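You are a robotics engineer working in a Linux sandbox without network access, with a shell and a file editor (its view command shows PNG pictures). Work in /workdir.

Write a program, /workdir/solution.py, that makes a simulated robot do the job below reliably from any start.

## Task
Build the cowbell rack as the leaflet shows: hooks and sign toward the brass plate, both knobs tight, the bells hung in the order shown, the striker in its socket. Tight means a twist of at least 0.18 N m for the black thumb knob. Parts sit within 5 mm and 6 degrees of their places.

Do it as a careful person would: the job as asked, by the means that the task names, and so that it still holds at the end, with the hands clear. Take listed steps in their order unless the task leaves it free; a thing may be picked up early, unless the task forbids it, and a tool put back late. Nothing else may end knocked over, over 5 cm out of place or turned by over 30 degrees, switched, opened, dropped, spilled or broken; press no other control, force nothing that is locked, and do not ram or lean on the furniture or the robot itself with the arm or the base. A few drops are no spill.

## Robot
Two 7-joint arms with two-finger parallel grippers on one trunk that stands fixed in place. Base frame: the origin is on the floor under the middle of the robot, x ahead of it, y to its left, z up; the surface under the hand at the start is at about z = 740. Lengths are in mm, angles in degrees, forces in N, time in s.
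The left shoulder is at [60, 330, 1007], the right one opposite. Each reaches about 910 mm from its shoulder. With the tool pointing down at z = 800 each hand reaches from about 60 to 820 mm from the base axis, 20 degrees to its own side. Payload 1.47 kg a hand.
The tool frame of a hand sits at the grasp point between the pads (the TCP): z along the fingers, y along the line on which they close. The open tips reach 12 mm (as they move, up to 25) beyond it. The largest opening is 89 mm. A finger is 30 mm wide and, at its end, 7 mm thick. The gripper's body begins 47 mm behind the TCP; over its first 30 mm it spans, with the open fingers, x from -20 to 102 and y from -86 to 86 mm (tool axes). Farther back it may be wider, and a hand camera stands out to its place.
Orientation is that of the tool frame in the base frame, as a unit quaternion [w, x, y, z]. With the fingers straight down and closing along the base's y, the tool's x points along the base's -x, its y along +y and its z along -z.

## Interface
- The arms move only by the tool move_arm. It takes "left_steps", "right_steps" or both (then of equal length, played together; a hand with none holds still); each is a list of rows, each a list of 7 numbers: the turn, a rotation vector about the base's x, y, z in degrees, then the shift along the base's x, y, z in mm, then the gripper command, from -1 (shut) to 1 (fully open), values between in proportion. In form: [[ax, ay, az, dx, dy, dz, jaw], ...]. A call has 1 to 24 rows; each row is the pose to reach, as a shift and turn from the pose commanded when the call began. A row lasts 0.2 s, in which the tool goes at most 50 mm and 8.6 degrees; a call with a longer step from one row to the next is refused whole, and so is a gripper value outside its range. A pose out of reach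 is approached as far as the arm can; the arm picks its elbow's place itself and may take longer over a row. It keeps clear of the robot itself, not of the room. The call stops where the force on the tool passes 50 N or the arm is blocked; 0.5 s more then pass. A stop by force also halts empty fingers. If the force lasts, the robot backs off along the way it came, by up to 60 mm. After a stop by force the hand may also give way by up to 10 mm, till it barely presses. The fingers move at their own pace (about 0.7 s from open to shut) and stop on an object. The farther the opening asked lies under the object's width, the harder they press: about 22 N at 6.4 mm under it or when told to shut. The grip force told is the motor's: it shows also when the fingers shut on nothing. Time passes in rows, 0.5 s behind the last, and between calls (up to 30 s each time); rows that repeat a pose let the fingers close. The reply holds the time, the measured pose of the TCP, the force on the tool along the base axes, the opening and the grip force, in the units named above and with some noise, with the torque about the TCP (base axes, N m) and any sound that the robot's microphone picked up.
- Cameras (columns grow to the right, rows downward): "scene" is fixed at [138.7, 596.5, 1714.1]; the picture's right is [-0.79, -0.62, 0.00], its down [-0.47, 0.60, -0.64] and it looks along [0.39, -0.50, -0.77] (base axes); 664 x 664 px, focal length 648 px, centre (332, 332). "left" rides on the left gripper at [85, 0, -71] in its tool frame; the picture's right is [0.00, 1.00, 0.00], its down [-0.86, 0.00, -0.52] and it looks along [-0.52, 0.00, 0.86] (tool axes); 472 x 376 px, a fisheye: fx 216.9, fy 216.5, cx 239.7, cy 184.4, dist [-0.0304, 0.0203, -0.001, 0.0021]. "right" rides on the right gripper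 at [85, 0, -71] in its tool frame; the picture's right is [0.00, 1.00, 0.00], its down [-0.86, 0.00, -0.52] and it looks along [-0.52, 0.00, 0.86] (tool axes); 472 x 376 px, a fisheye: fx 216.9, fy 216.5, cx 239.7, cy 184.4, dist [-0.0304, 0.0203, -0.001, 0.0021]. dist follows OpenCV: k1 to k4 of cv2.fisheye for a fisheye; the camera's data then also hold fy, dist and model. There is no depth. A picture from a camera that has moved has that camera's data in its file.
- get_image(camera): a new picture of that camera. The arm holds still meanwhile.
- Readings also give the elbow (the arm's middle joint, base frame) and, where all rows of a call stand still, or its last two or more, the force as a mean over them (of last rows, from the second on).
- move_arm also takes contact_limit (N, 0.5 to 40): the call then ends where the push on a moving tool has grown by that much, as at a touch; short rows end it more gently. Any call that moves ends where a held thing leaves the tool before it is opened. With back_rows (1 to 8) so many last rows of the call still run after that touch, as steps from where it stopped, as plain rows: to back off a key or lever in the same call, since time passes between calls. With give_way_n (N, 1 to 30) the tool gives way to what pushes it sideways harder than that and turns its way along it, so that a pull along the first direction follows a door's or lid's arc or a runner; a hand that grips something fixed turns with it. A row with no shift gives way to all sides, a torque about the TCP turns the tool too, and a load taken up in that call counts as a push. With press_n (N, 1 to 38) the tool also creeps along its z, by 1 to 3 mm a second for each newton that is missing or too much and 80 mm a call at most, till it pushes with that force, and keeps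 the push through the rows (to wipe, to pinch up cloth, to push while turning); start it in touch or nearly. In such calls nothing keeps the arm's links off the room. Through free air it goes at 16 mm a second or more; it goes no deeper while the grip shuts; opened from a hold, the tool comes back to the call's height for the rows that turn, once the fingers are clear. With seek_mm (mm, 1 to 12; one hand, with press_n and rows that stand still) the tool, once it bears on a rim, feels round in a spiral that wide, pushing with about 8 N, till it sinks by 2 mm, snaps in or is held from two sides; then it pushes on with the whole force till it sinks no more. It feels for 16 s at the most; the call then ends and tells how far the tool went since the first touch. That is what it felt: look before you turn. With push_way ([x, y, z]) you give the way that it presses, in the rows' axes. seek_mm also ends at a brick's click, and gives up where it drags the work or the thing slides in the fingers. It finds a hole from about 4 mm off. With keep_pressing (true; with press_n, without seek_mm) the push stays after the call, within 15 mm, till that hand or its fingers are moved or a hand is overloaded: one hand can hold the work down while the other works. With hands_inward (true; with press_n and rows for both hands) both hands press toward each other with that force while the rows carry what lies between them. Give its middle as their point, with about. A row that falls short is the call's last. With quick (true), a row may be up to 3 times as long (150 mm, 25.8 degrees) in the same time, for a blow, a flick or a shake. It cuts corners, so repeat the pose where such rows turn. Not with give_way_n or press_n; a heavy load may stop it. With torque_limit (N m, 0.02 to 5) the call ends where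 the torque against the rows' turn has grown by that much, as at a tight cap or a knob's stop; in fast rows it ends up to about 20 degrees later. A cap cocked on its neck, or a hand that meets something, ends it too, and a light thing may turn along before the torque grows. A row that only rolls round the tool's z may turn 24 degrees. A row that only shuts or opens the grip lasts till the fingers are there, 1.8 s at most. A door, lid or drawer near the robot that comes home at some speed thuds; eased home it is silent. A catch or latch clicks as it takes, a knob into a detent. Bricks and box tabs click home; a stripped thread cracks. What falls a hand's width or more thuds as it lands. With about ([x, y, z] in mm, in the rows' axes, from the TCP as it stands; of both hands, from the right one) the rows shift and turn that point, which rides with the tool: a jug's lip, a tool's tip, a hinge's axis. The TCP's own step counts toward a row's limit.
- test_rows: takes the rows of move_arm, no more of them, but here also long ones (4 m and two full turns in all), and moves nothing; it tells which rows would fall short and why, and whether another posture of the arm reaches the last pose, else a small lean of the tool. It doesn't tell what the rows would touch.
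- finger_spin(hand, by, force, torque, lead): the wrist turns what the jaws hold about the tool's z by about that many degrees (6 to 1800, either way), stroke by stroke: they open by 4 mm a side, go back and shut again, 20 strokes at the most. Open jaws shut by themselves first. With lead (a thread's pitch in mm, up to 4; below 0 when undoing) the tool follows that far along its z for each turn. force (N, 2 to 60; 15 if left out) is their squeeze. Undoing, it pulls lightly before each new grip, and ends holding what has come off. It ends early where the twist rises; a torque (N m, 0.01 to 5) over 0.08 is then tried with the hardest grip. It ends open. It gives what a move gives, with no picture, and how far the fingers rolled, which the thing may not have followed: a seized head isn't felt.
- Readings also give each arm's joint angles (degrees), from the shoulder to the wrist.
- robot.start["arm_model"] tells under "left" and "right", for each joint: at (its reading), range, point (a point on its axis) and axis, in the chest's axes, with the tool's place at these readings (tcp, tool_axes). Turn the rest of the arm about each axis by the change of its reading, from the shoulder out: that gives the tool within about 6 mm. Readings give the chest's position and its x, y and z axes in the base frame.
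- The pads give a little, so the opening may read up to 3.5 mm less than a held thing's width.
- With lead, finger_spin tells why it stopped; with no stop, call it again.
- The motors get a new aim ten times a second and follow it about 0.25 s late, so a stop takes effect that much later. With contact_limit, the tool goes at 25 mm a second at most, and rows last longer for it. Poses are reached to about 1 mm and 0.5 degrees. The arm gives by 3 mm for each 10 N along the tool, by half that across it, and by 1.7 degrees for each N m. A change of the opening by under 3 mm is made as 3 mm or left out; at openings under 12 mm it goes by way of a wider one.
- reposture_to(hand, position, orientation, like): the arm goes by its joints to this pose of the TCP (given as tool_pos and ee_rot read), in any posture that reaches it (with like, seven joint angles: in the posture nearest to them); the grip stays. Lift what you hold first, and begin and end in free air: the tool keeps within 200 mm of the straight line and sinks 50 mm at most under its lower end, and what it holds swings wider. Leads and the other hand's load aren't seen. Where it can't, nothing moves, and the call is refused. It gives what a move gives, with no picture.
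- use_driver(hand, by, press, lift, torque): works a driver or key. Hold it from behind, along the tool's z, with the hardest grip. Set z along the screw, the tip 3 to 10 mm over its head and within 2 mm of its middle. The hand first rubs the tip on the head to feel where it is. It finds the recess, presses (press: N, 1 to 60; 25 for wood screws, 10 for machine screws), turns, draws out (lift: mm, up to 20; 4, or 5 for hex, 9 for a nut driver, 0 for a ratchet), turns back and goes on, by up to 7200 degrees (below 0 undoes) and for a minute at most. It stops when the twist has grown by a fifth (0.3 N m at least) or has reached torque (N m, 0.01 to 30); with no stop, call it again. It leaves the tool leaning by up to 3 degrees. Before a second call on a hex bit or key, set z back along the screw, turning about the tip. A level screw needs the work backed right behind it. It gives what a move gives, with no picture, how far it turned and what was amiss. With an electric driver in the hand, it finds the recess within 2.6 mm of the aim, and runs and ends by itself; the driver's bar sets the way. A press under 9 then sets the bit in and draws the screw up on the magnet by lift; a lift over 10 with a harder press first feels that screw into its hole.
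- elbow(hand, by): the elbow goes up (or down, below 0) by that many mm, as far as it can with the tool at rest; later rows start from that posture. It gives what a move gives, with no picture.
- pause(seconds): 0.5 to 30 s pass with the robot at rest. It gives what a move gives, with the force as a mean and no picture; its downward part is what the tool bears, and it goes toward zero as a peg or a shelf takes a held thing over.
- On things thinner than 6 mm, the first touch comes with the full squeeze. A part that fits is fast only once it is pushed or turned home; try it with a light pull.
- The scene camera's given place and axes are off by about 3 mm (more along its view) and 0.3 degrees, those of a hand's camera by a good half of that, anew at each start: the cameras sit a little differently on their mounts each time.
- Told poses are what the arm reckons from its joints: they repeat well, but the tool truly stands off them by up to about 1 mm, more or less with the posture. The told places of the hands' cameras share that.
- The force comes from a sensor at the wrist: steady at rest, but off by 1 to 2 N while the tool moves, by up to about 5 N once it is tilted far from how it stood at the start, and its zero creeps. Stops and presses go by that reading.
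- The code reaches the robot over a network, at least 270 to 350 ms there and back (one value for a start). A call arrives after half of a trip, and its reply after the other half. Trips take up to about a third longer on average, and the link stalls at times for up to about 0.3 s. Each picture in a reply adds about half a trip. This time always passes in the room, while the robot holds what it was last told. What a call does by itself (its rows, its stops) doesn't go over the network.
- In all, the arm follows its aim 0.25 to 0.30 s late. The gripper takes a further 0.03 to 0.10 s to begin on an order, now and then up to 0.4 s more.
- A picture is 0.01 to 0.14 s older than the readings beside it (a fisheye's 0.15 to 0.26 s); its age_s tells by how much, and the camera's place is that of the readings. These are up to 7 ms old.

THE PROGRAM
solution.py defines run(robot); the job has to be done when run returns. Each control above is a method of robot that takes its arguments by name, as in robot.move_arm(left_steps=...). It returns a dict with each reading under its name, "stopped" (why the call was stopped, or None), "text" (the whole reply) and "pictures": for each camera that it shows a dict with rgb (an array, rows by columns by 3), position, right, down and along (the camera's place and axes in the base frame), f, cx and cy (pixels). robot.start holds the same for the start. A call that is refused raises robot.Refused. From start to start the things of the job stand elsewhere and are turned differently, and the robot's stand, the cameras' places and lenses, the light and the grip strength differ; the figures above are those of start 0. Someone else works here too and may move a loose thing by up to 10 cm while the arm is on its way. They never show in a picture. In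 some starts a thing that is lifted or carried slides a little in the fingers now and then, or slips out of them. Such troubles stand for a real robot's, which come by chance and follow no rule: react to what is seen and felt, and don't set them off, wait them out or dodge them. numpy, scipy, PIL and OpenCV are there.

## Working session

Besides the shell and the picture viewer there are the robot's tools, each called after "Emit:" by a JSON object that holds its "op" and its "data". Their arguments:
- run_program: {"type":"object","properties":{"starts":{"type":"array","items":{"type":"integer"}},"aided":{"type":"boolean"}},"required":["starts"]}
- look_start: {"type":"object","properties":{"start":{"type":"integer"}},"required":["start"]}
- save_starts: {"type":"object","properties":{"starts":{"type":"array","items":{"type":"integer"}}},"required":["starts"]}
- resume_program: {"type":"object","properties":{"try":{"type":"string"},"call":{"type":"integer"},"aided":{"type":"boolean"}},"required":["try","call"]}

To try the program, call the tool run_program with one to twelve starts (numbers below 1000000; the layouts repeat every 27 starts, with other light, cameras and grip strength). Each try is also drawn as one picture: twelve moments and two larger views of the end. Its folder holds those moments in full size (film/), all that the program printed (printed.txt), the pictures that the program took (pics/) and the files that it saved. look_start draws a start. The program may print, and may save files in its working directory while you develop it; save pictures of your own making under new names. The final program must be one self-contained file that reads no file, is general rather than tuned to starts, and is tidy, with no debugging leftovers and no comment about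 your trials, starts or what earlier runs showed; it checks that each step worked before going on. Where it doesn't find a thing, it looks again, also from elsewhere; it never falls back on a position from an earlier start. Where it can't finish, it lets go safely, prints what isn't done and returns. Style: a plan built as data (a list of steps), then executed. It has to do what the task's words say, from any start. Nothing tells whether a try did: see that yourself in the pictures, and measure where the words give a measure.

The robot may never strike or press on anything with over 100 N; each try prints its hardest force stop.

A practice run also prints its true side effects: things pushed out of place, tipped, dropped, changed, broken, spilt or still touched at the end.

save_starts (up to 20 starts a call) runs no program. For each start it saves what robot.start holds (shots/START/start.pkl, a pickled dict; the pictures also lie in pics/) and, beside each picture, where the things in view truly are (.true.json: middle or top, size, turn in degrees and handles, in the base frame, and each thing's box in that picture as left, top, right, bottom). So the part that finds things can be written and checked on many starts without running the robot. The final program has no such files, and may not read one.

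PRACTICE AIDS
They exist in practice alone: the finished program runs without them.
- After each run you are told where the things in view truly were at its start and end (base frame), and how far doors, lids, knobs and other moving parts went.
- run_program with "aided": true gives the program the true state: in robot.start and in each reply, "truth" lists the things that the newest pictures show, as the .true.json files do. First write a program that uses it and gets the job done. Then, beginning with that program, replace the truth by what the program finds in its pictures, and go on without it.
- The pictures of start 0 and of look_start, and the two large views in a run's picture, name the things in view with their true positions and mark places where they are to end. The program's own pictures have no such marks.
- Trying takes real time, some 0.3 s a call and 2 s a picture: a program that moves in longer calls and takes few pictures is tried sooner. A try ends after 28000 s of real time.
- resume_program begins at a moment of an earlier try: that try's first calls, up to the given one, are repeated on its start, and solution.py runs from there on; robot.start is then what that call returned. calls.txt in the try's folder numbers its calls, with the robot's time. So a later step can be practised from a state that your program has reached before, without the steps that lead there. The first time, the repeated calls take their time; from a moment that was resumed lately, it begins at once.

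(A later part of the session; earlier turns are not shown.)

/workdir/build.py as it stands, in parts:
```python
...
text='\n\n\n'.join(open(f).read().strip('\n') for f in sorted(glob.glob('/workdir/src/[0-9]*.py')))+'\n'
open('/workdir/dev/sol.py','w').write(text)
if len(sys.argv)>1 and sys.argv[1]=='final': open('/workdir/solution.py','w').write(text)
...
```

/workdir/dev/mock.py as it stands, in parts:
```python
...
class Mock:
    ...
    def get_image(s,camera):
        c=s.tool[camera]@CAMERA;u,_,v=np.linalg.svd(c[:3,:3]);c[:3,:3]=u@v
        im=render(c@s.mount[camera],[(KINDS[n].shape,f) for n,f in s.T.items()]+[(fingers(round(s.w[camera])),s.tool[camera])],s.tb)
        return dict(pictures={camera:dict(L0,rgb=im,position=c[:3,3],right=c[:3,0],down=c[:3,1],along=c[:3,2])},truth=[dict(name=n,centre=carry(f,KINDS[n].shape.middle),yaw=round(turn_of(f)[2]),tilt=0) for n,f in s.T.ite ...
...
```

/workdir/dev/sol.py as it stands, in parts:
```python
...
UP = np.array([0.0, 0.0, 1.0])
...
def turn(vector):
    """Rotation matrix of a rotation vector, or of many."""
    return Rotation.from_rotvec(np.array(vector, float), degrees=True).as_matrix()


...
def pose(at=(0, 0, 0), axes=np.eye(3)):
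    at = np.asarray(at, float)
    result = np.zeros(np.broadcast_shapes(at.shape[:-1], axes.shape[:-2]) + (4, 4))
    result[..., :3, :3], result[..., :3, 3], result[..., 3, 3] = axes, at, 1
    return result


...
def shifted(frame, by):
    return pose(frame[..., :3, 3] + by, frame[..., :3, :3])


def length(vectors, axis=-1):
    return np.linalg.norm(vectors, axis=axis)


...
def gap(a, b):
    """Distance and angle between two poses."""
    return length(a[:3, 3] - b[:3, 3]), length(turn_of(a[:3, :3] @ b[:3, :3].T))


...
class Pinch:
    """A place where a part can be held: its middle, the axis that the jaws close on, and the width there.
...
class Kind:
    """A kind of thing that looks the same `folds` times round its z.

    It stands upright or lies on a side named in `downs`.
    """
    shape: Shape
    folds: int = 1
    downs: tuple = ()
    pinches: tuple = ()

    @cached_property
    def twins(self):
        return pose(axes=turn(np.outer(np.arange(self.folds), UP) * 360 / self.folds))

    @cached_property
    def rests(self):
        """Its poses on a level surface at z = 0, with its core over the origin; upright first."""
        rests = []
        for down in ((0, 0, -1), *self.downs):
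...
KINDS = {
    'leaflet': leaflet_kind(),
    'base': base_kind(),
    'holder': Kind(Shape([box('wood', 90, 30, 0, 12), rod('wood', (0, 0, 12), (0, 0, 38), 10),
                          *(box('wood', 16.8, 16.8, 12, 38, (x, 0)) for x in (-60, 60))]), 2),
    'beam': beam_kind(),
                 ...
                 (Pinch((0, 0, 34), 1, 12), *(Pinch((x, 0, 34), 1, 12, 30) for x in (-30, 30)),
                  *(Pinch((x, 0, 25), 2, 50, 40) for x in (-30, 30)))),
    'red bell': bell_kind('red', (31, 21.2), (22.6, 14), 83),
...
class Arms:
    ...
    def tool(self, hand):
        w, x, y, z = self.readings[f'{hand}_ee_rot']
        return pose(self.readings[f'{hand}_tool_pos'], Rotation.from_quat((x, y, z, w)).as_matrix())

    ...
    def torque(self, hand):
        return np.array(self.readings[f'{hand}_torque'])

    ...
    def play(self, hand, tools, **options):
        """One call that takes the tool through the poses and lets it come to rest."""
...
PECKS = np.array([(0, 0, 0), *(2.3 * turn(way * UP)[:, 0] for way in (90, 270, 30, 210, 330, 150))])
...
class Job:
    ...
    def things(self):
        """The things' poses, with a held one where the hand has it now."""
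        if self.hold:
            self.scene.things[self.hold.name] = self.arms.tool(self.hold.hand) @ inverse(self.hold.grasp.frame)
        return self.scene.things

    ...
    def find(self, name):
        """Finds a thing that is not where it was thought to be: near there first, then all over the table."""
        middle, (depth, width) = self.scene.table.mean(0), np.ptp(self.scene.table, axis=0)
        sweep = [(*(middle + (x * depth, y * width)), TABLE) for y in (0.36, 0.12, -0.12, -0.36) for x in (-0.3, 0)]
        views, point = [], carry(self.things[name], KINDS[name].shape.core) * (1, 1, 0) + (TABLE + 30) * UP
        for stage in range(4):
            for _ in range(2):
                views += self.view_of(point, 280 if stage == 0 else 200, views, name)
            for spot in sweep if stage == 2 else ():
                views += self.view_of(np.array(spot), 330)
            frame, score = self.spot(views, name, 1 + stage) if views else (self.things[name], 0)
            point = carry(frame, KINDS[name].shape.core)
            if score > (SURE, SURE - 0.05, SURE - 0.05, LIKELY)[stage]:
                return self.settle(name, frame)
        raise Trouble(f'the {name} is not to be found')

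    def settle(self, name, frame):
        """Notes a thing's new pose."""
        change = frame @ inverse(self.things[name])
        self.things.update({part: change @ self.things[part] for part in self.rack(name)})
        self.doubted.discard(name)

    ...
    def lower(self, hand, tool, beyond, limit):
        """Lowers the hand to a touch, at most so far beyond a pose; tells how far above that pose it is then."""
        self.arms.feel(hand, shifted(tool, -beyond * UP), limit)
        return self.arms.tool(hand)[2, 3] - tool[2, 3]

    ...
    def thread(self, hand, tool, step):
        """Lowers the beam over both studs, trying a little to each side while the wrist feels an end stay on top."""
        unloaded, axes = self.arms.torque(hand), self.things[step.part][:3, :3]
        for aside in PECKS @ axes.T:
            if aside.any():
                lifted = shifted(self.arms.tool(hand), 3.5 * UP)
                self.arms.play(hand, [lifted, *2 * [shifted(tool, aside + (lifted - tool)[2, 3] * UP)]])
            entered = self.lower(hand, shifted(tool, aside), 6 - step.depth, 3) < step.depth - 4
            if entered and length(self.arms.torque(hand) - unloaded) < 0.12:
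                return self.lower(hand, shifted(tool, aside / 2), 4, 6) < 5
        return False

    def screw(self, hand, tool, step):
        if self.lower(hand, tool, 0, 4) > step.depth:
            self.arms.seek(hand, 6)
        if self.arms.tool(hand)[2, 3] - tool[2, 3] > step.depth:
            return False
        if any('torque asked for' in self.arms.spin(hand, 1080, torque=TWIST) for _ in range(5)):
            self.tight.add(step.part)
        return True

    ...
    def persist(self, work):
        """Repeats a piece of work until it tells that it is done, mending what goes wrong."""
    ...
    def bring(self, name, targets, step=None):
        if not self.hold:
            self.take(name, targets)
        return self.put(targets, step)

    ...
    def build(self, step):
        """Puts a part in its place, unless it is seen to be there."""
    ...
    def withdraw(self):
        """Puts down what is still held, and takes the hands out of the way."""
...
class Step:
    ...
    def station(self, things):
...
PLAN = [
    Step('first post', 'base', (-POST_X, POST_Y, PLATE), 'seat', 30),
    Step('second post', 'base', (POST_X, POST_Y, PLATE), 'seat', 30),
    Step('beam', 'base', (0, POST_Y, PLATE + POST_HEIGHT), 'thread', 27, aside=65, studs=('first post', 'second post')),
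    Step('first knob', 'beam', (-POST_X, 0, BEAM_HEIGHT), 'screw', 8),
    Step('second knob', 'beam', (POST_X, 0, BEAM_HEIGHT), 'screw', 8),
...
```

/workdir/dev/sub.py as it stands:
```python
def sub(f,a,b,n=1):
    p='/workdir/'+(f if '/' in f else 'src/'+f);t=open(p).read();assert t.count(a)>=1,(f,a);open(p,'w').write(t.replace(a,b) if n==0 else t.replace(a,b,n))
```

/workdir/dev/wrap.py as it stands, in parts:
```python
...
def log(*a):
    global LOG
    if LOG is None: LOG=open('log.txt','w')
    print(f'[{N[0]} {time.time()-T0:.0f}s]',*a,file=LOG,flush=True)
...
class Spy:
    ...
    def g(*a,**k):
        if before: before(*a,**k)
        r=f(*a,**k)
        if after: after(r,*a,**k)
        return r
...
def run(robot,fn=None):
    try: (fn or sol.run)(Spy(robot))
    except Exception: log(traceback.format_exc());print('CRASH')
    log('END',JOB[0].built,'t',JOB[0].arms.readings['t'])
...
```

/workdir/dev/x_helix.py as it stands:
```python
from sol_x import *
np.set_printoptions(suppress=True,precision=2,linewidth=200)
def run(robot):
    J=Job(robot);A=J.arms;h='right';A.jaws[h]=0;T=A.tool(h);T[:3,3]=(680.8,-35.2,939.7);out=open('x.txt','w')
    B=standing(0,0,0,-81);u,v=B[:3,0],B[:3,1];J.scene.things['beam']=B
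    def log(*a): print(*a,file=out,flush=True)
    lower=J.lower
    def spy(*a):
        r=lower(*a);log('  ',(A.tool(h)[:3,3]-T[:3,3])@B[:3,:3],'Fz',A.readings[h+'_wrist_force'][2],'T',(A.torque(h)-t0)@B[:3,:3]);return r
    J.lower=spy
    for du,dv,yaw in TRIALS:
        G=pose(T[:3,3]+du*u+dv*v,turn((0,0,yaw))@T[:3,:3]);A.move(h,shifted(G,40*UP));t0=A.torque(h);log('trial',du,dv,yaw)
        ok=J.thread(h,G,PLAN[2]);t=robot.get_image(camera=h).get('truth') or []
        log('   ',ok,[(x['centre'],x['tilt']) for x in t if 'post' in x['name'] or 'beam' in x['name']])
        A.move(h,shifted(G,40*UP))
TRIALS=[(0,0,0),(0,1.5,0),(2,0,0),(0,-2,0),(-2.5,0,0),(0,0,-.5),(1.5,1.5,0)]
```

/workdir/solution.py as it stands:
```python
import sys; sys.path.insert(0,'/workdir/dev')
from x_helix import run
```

```bash
cd /workdir && cat > /tmp/e5.py <<'EOF'
import sys; sys.path.insert(0,'/workdir/dev')
from sub import sub
t=open('/workdir/src/70_job.py').read()
a=t.index("        unloaded, axes = self.arms.torque(hand)");b=t.index("    def screw(")
t=t[:a]+'''        unloaded, height = self.arms.torque(hand), step.depth - 3
        for aside in PECKS @ self.things[step.part][:3, :3].T:
            if aside.any():
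                lifted, height = shifted(self.arms.tool(hand), 3.5 * UP), height - 0.5
                self.arms.play(hand, [lifted, *2 * [shifted(tool, aside + (lifted - tool)[2, 3] * UP)]])
            while (self.lower(hand, shifted(tool, aside), -height, 3) < height + 2
                   and length(self.arms.torque(hand) - unloaded) < 0.12):
                height -= 4
                if height < step.depth - 13:
                    return self.lower(hand, shifted(tool, aside / 2), 4, 6) < 5
        return False

'''+t[b:]
open('/workdir/src/70_job.py','w').write(t)
sub('70_job.py',"""                return self.settle(name, frame)
""","""                alike = [frame, *(frame @ double for double in KINDS[name].doubles)]
                return self.settle(name, min(alike, key=lambda option: gap(option, self.things[name])[1]))
""")
sub('20_shapes.py','''    It stands upright or lies on a side named in `downs`.
''','''    It stands upright or lies on a side named in `downs`. In the poses `doubles` it has the same outline too.
''')
sub('20_shapes.py',"""    pinches: tuple = ()
""","""    pinches: tuple = ()
    doubles: tuple = ()
""")
sub('20_shapes.py',"""*(Pinch((x, 0, 25), 2, 50, 40) for x in (-30, 30)))),""","""*(Pinch((x, 0, 25), 2, 50, 40) for x in (-30, 30))), (pose(50 * UP, turn((0, 180, 0))),)),""")
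EOF
python /tmp/e5.py && python build.py && cp dev/sol.py dev/sol_x.py && sed -i 's/^TRIALS=.*/TRIALS=[(0,1.5,0),(0,-1,-.5),(1.5,1.5,0),(-2.5,0,0),(0,0,.7)]/' dev/x_helix.py && (OMP_NUM_THREADS=1 OPENBLAS_NUM_THREADS=1 nohup python dev/mock.py 5:sign:3 4:sign:4 > /tmp/mock1.txt 2>&1 &)
```

```text
1979 lines
```

Emit:
{"op": "resume_program", "data": {"try": "020_start56", "call": 111, "aided": true}}

```text
start 56: the program ran to its end; ended at 399 s after 69 calls; force stops 0; side effects: rk beam is still touched; picture: runs/023_start56/film.png
truly, at the start (base frame, mm): slate rack base middle [658.0, -39.0, 765.0], turned -81.0 degrees; oak post middle [549.0, 220.0, 840.0], turned -72.0 degrees; oak post middle [663.0, 257.0, 840.0], turned -72.0 degrees; hook beam middle [481.0, -172.0, 753.0], turned 97.0 degrees; supper sign middle [689.0, 317.0, 765.0], turned 1.0 degrees; red cowbell middle [557.0, -441.0, 782.0], turned 85.0 degrees; yellow cowbell middle [611.0, -350.0, 778.0], turned 55.0 degrees; green cowbell middle [833.0, -283.0, 776.0], turned -162.0 degrees; white cowbell middle [488.0, -425.0, 773.0], turned -111.0 degrees; bell striker middle [606.0, 238.0, 805.0], turned -72.0 degrees; black thumb knob middle [444.0, 103.0, 751.0], turned -145.0 degrees; black thumb knob middle [525.0, 109.0, 751.0], turned 60.0 degrees; wooden parts holder middle [606.0, 238.0, 760.0], turned 18.0 degrees
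truly, at the end (base frame, mm): slate rack base middle [658.0, -39.0, 765.0], turned -81.0 degrees; oak post middle [655.0, 131.0, 848.0], turned -82.0 degrees; oak post middle [705.0, -202.0, 848.0], turned -171.0 degrees; hook beam middle [660.0, -39.0, 960.0], turned -81.0 degrees; supper sign middle [689.0, 317.0, 765.0], turned 1.0 degrees; red cowbell middle [557.0, -441.0, 782.0], turned 85.0 degrees; yellow cowbell middle [611.0, -350.0, 778.0], turned 55.0 degrees; green cowbell middle [833.0, -283.0, 776.0], turned -162.0 degrees; white cowbell middle [488.0, -425.0, 773.0], turned -111.0 degrees; bell striker middle [606.0, 238.0, 805.0], turned -72.0 degrees; black thumb knob middle [444.0, 103.0, 751.0], turned -145.0 degrees; black thumb knob middle [525.0, 109.0, 751.0], turned 60.0 degrees; bell rack leaflet middle [911.0, 9.0, 873.0], turned -88.0 degrees; wooden parts holder middle [606.0, 238.0, 760.0], turned 18.0 degrees
```

```bash
cd /workdir; cat runs/023_start56/x.txt | sed -E 's/ +/ /g'; cat /tmp/mock1.txt
```

```text
trial 0 1.5 0
 [-0.18 2.05 27.1 ] Fz 0.9 T [-0.01 -0.02 0. ]
 [-0.69 4.56 27. ] Fz 0.5 T [-0.02 0.05 0.02]
 [-0.29 -0.56 22.7 ] Fz -1.3 T [ 0.02 0.01 -0.01]
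 [-0.21 -0.68 19.1 ] Fz -1.1 T [0. 0. 0.01]
 [ 0.42 -0.57 14.9 ] Fz -1.0 T [ 0.02 -0. 0. ]
 [-0.25 0.34 3.8 ] Fz 0.5 T [-0. 0.05 0.01]
 True [([656.0, 131.0, 849.0], 1), ([706.0, -201.0, 849.0], 0), ([660.0, -39.0, 924.0], 0)]
trial 0 -1 -0.5
 [-0.02 -0.1 25. ] Fz 0.6 T [-0.02 0.27 0.02]
 [-0.08 2.04 24.2 ] Fz 0.7 T [-0.01 0.27 0.02]
 [-0.48 -3.06 22.7 ] Fz -1.2 T [-0.02 -0.01 0.02]
 [ 0.04 -2.94 19.1 ] Fz -1.2 T [ 0. -0.04 0.01]
 [-0.22 -2.7 14.7 ] Fz -1.1 T [-0.01 -0.05 0. ]
 [-0.52 -0.73 3.6 ] Fz 1.1 T [-0.04 -0.12 0.02]
 True [([656.0, 131.0, 849.0], 0), ([705.0, -202.0, 849.0], 0), ([659.0, -39.0, 924.0], 0)]
trial 1.5 1.5 0
 [ 1.05 2.16 30.6 ] Fz 0.4 T [-0.01 -0.04 0.01]
 [ 1.46 4.12 30.5 ] Fz 0.5 T [-0.02 -0.02 0. ]
 [ 1.24 -0.5 30.4 ] Fz 0.3 T [-0.01 0.01 0. ]
 [ 3.72 3.06 30.2 ] Fz 0.6 T [-0.02 0.01 0.01]
 [ 0.23 -0.44 22.3 ] Fz 0.4 T [-0. -0.27 -0.01]
 [ 3.67 -1.09 22.2 ] Fz 1.1 T [ 0.02 -0.23 0. ]
 [ 0.14 1.5 20.7 ] Fz -1.1 T [-0.01 0.02 0.02]
 [ 0.12 1.4 17. ] Fz -1.1 T [ 0.01 -0.02 0.02]
 [0.61 1.32 3.3 ] Fz 1.1 T [-0.03 0.02 0. ]
 True [([657.0, 131.0, 849.0], 1), ([705.0, -202.0, 849.0], 0), ([661.0, -39.0, 924.0], 0)]
trial -2.5 0 0
 [-2.42 0.69 24.5 ] Fz 0.8 T [-0.01 0.3 -0.01]
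 [-2.31 2.69 23.6 ] Fz -0.2 T [-0.01 0.1 -0.01]
 [-2.18 2.88 19.7 ] Fz 0.9 T [-0.01 0.25 0.02]
 [-2.09 -1.69 19.6 ] Fz 0.8 T [ 0.09 0.34 -0.03]
 [-0.85 1.65 18.7 ] Fz -0.5 T [ 0.01 0.1 -0.01]
 [-1. 1.98 18.6 ] Fz 0.8 T [ 0. 0.14 -0.01]
 [-4.08 -0.16 18.6 ] Fz 0.3 T [0.01 0.11 0.01]
 [-0.54 -0.83 13.8 ] Fz 0.6 T [-0. -0.33 0.01]
 [-4.3 0.98 13.9 ] Fz 0.5 T [-0.03 -0.3 -0.02]
 False [([656.0, 132.0, 849.0], 1), ([705.0, -200.0, 849.0], 1), ([660.0, -35.0, 933.0], 3)]
trial 0 0 0.7
 [-0.15 -0.28 23.9 ] Fz -0.4 T [-0.01 -0.11 0. ]
 [ 0.36 -0.26 20. ] Fz 0.5 T [-0.01 -0.25 0.02]
 [ 0.1 1.91 20. ] Fz 0.6 T [-0.01 -0.27 0.03]
 [-0.29 -2.48 18.4 ] Fz -1.2 T [-0.01 0.01 0. ]
 [-0.34 -2.17 14.7 ] Fz -1.2 T [ 0. 0.03 -0.01]
 [ 0.04 -1.02 3.3 ] Fz 0.7 T [-0.03 0.09 -0.01]
 True [([655.0, 131.0, 849.0], 0), ([705.0, -202.0, 849.0], 0), ([659.0, -39.0, 923.0], 0)]
5:sign:3 11 calls 350 sim 989 cpu 80 MB 283 {'TROUBLE': 1, 'RELAY': 2, 'FIND': 2, 'stroke': 1}
4:sign:4 11 calls 443 sim 1158 cpu 88 MB 326 {'TROUBLE': 1, 'RELAY': 6, 'FIND': 5, 'stroke': 4, 'ASIDE': 2}
```

```bash
cd /workdir && cat >> dev/wrap.py <<'EOF'
def run_extra(robot):
    """The job, then a forced second placing of one part (to practise the mending)."""
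    def fn(spy):
        sol.run(spy);j=JOB[0];log('MAIN DONE',len(j.built),'t',j.arms.readings['t'])
        log('TRUTH',[(x['name'],x['centre'],x['yaw'],x['tilt']) for x in robot.get_image(camera='scene').get('truth') or []])
        if len(j.built)==11 and N[0]<520:
            s=PLAN[[6,7,8,9,5,7,3,8][int(sum(robot.start['left_tool_pos'])*10)%8]];log('EXTRA',s.part);j.built.discard(s.part)
            j.persist(lambda:j.bring(s.part,[s.station(j.things)],s));j.build(s);j.withdraw()
    run(robot,fn)
EOF
printf "import sys; sys.path.insert(0,'/workdir/dev')\nfrom wrap import run_extra as run\n" > solution.py
cp -r src /tmp/src_ctx8b; python - <<'EOF'
import sys; sys.path.insert(0,'/workdir/dev')
import os; os.environ['OMP_NUM_THREADS']='1'
import mock, wrap as W, time
os.makedirs('/tmp/mk',exist_ok=True); os.chdir('/tmp/mk'); os.system('rm -f *')
m=mock.Mock(6); g=m.get_image
m.get_image=lambda camera: {} if camera=='scene' else g(camera)
W.run_extra(m); t=open('log.txt').read(); print(t[t.index('MAIN DONE')-20:][:2500])
EOF
```

```text
92 tilt 0
[287 67s] MAIN DONE 11 t 847
[287 67s] TRUTH []
[287 67s] EXTRA sign
[287 67s]  plan sign  left pinch (0, 0, 34) from [610.4 129.2 979.7 -88.   -0.2  -0.1] to [610.4 129.4 980.5 -87.9  -0.2   0.1] 
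[290 67s]   track sign 1 0.59 [613.  129.1 927.2] [ -0.   -0.2 -87.9] moved [2.5 0.1 0. ] [-0.   0.   0.1] | truth d[-3.5 -0.3  1.1] yaw -88 tilt 0
[292 67s]     move_arm left {'contact_limit': 5} [612.9 129.3 979.7] F [0, 0, 0] T [0, 0, 0] w 30.0   
[296 68s]   hold sign | truth d[-0.  -0.2  0.3] yaw -88 tilt 0 mount [ 1.7  2.3 -3.4 -0.5  1.5  2.4]
[296 68s]  plan sign held left pinch (0, 0, 34) from [ 574.9  127.9 1005.7  -87.9   -0.2   -0.1] to [610.4 129.4 979.7 -87.9  -0.2   0.1] 
[298 68s]   track beam 1 0.77 [609.6 128.8 910. ] [ -0.2  -0.1 -87.9] moved [-0.6 -0.3  0. ] [-0.  0. -0.] | truth d[-0.3  0.   1.1] yaw -88 tilt 0
[298 68s]   hold sign | truth d[-0.  -0.1  0.6] yaw -88 tilt 0 beam | truth d[-0.2  0.1  1.1] yaw -88 tilt 0 mount [ 1.7  2.3 -3.4 -0.5  1.4  2.4]
[300 68s]     move_arm left {'contact_limit': 3} [ 609.7  129.2 1005.9] F [0, 0, 0] T [0, 0, 0] w 11   
[301 68s]     move_arm left {'contact_limit': 6} [609.7 129.2 979.8] F [0, 0, 0] T [0, 0, 0] w 11 the force on the tool changed  
[303 68s] STEP sign
[303 68s]  misfit sign 0.00 [ 0.  0. 18.] [ 0. -0. -0.]
[310 69s]  misfit sign 0.25 [ 0.3  0.2 17.4] [ 0.  -0.1 -0. ]
[310 69s]   inspect sign True 0.74 | truth d[-0.1 -0.   1. ] yaw -88 tilt 0
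[312 69s] END {'red bell', 'first post', 'white bell', 'yellow bell', 'striker', 'beam', 'sign', 'second post', 'first knob', 'second knob', 'green bell'} t 895
```

```bash
cd /workdir && cat solution.py && ls runs | tail -5 && wc -l src/*
```

```text
import sys; sys.path.insert(0,'/workdir/dev')
from wrap import run_extra as run
020_start75
020_start78
021_start56
022_start56
023_start56
    25 src/00_head.py
    77 src/10_geometry.py
   257 src/20_shapes.py
   133 src/30_robot.py
   255 src/40_vision.py
   186 src/45_search.py
   281 src/50_planning.py
    70 src/55_sliding.py
   111 src/60_arms.py
   494 src/70_job.py
    51 src/80_plan.py
    17 src/90_run.py
  1957 total
```

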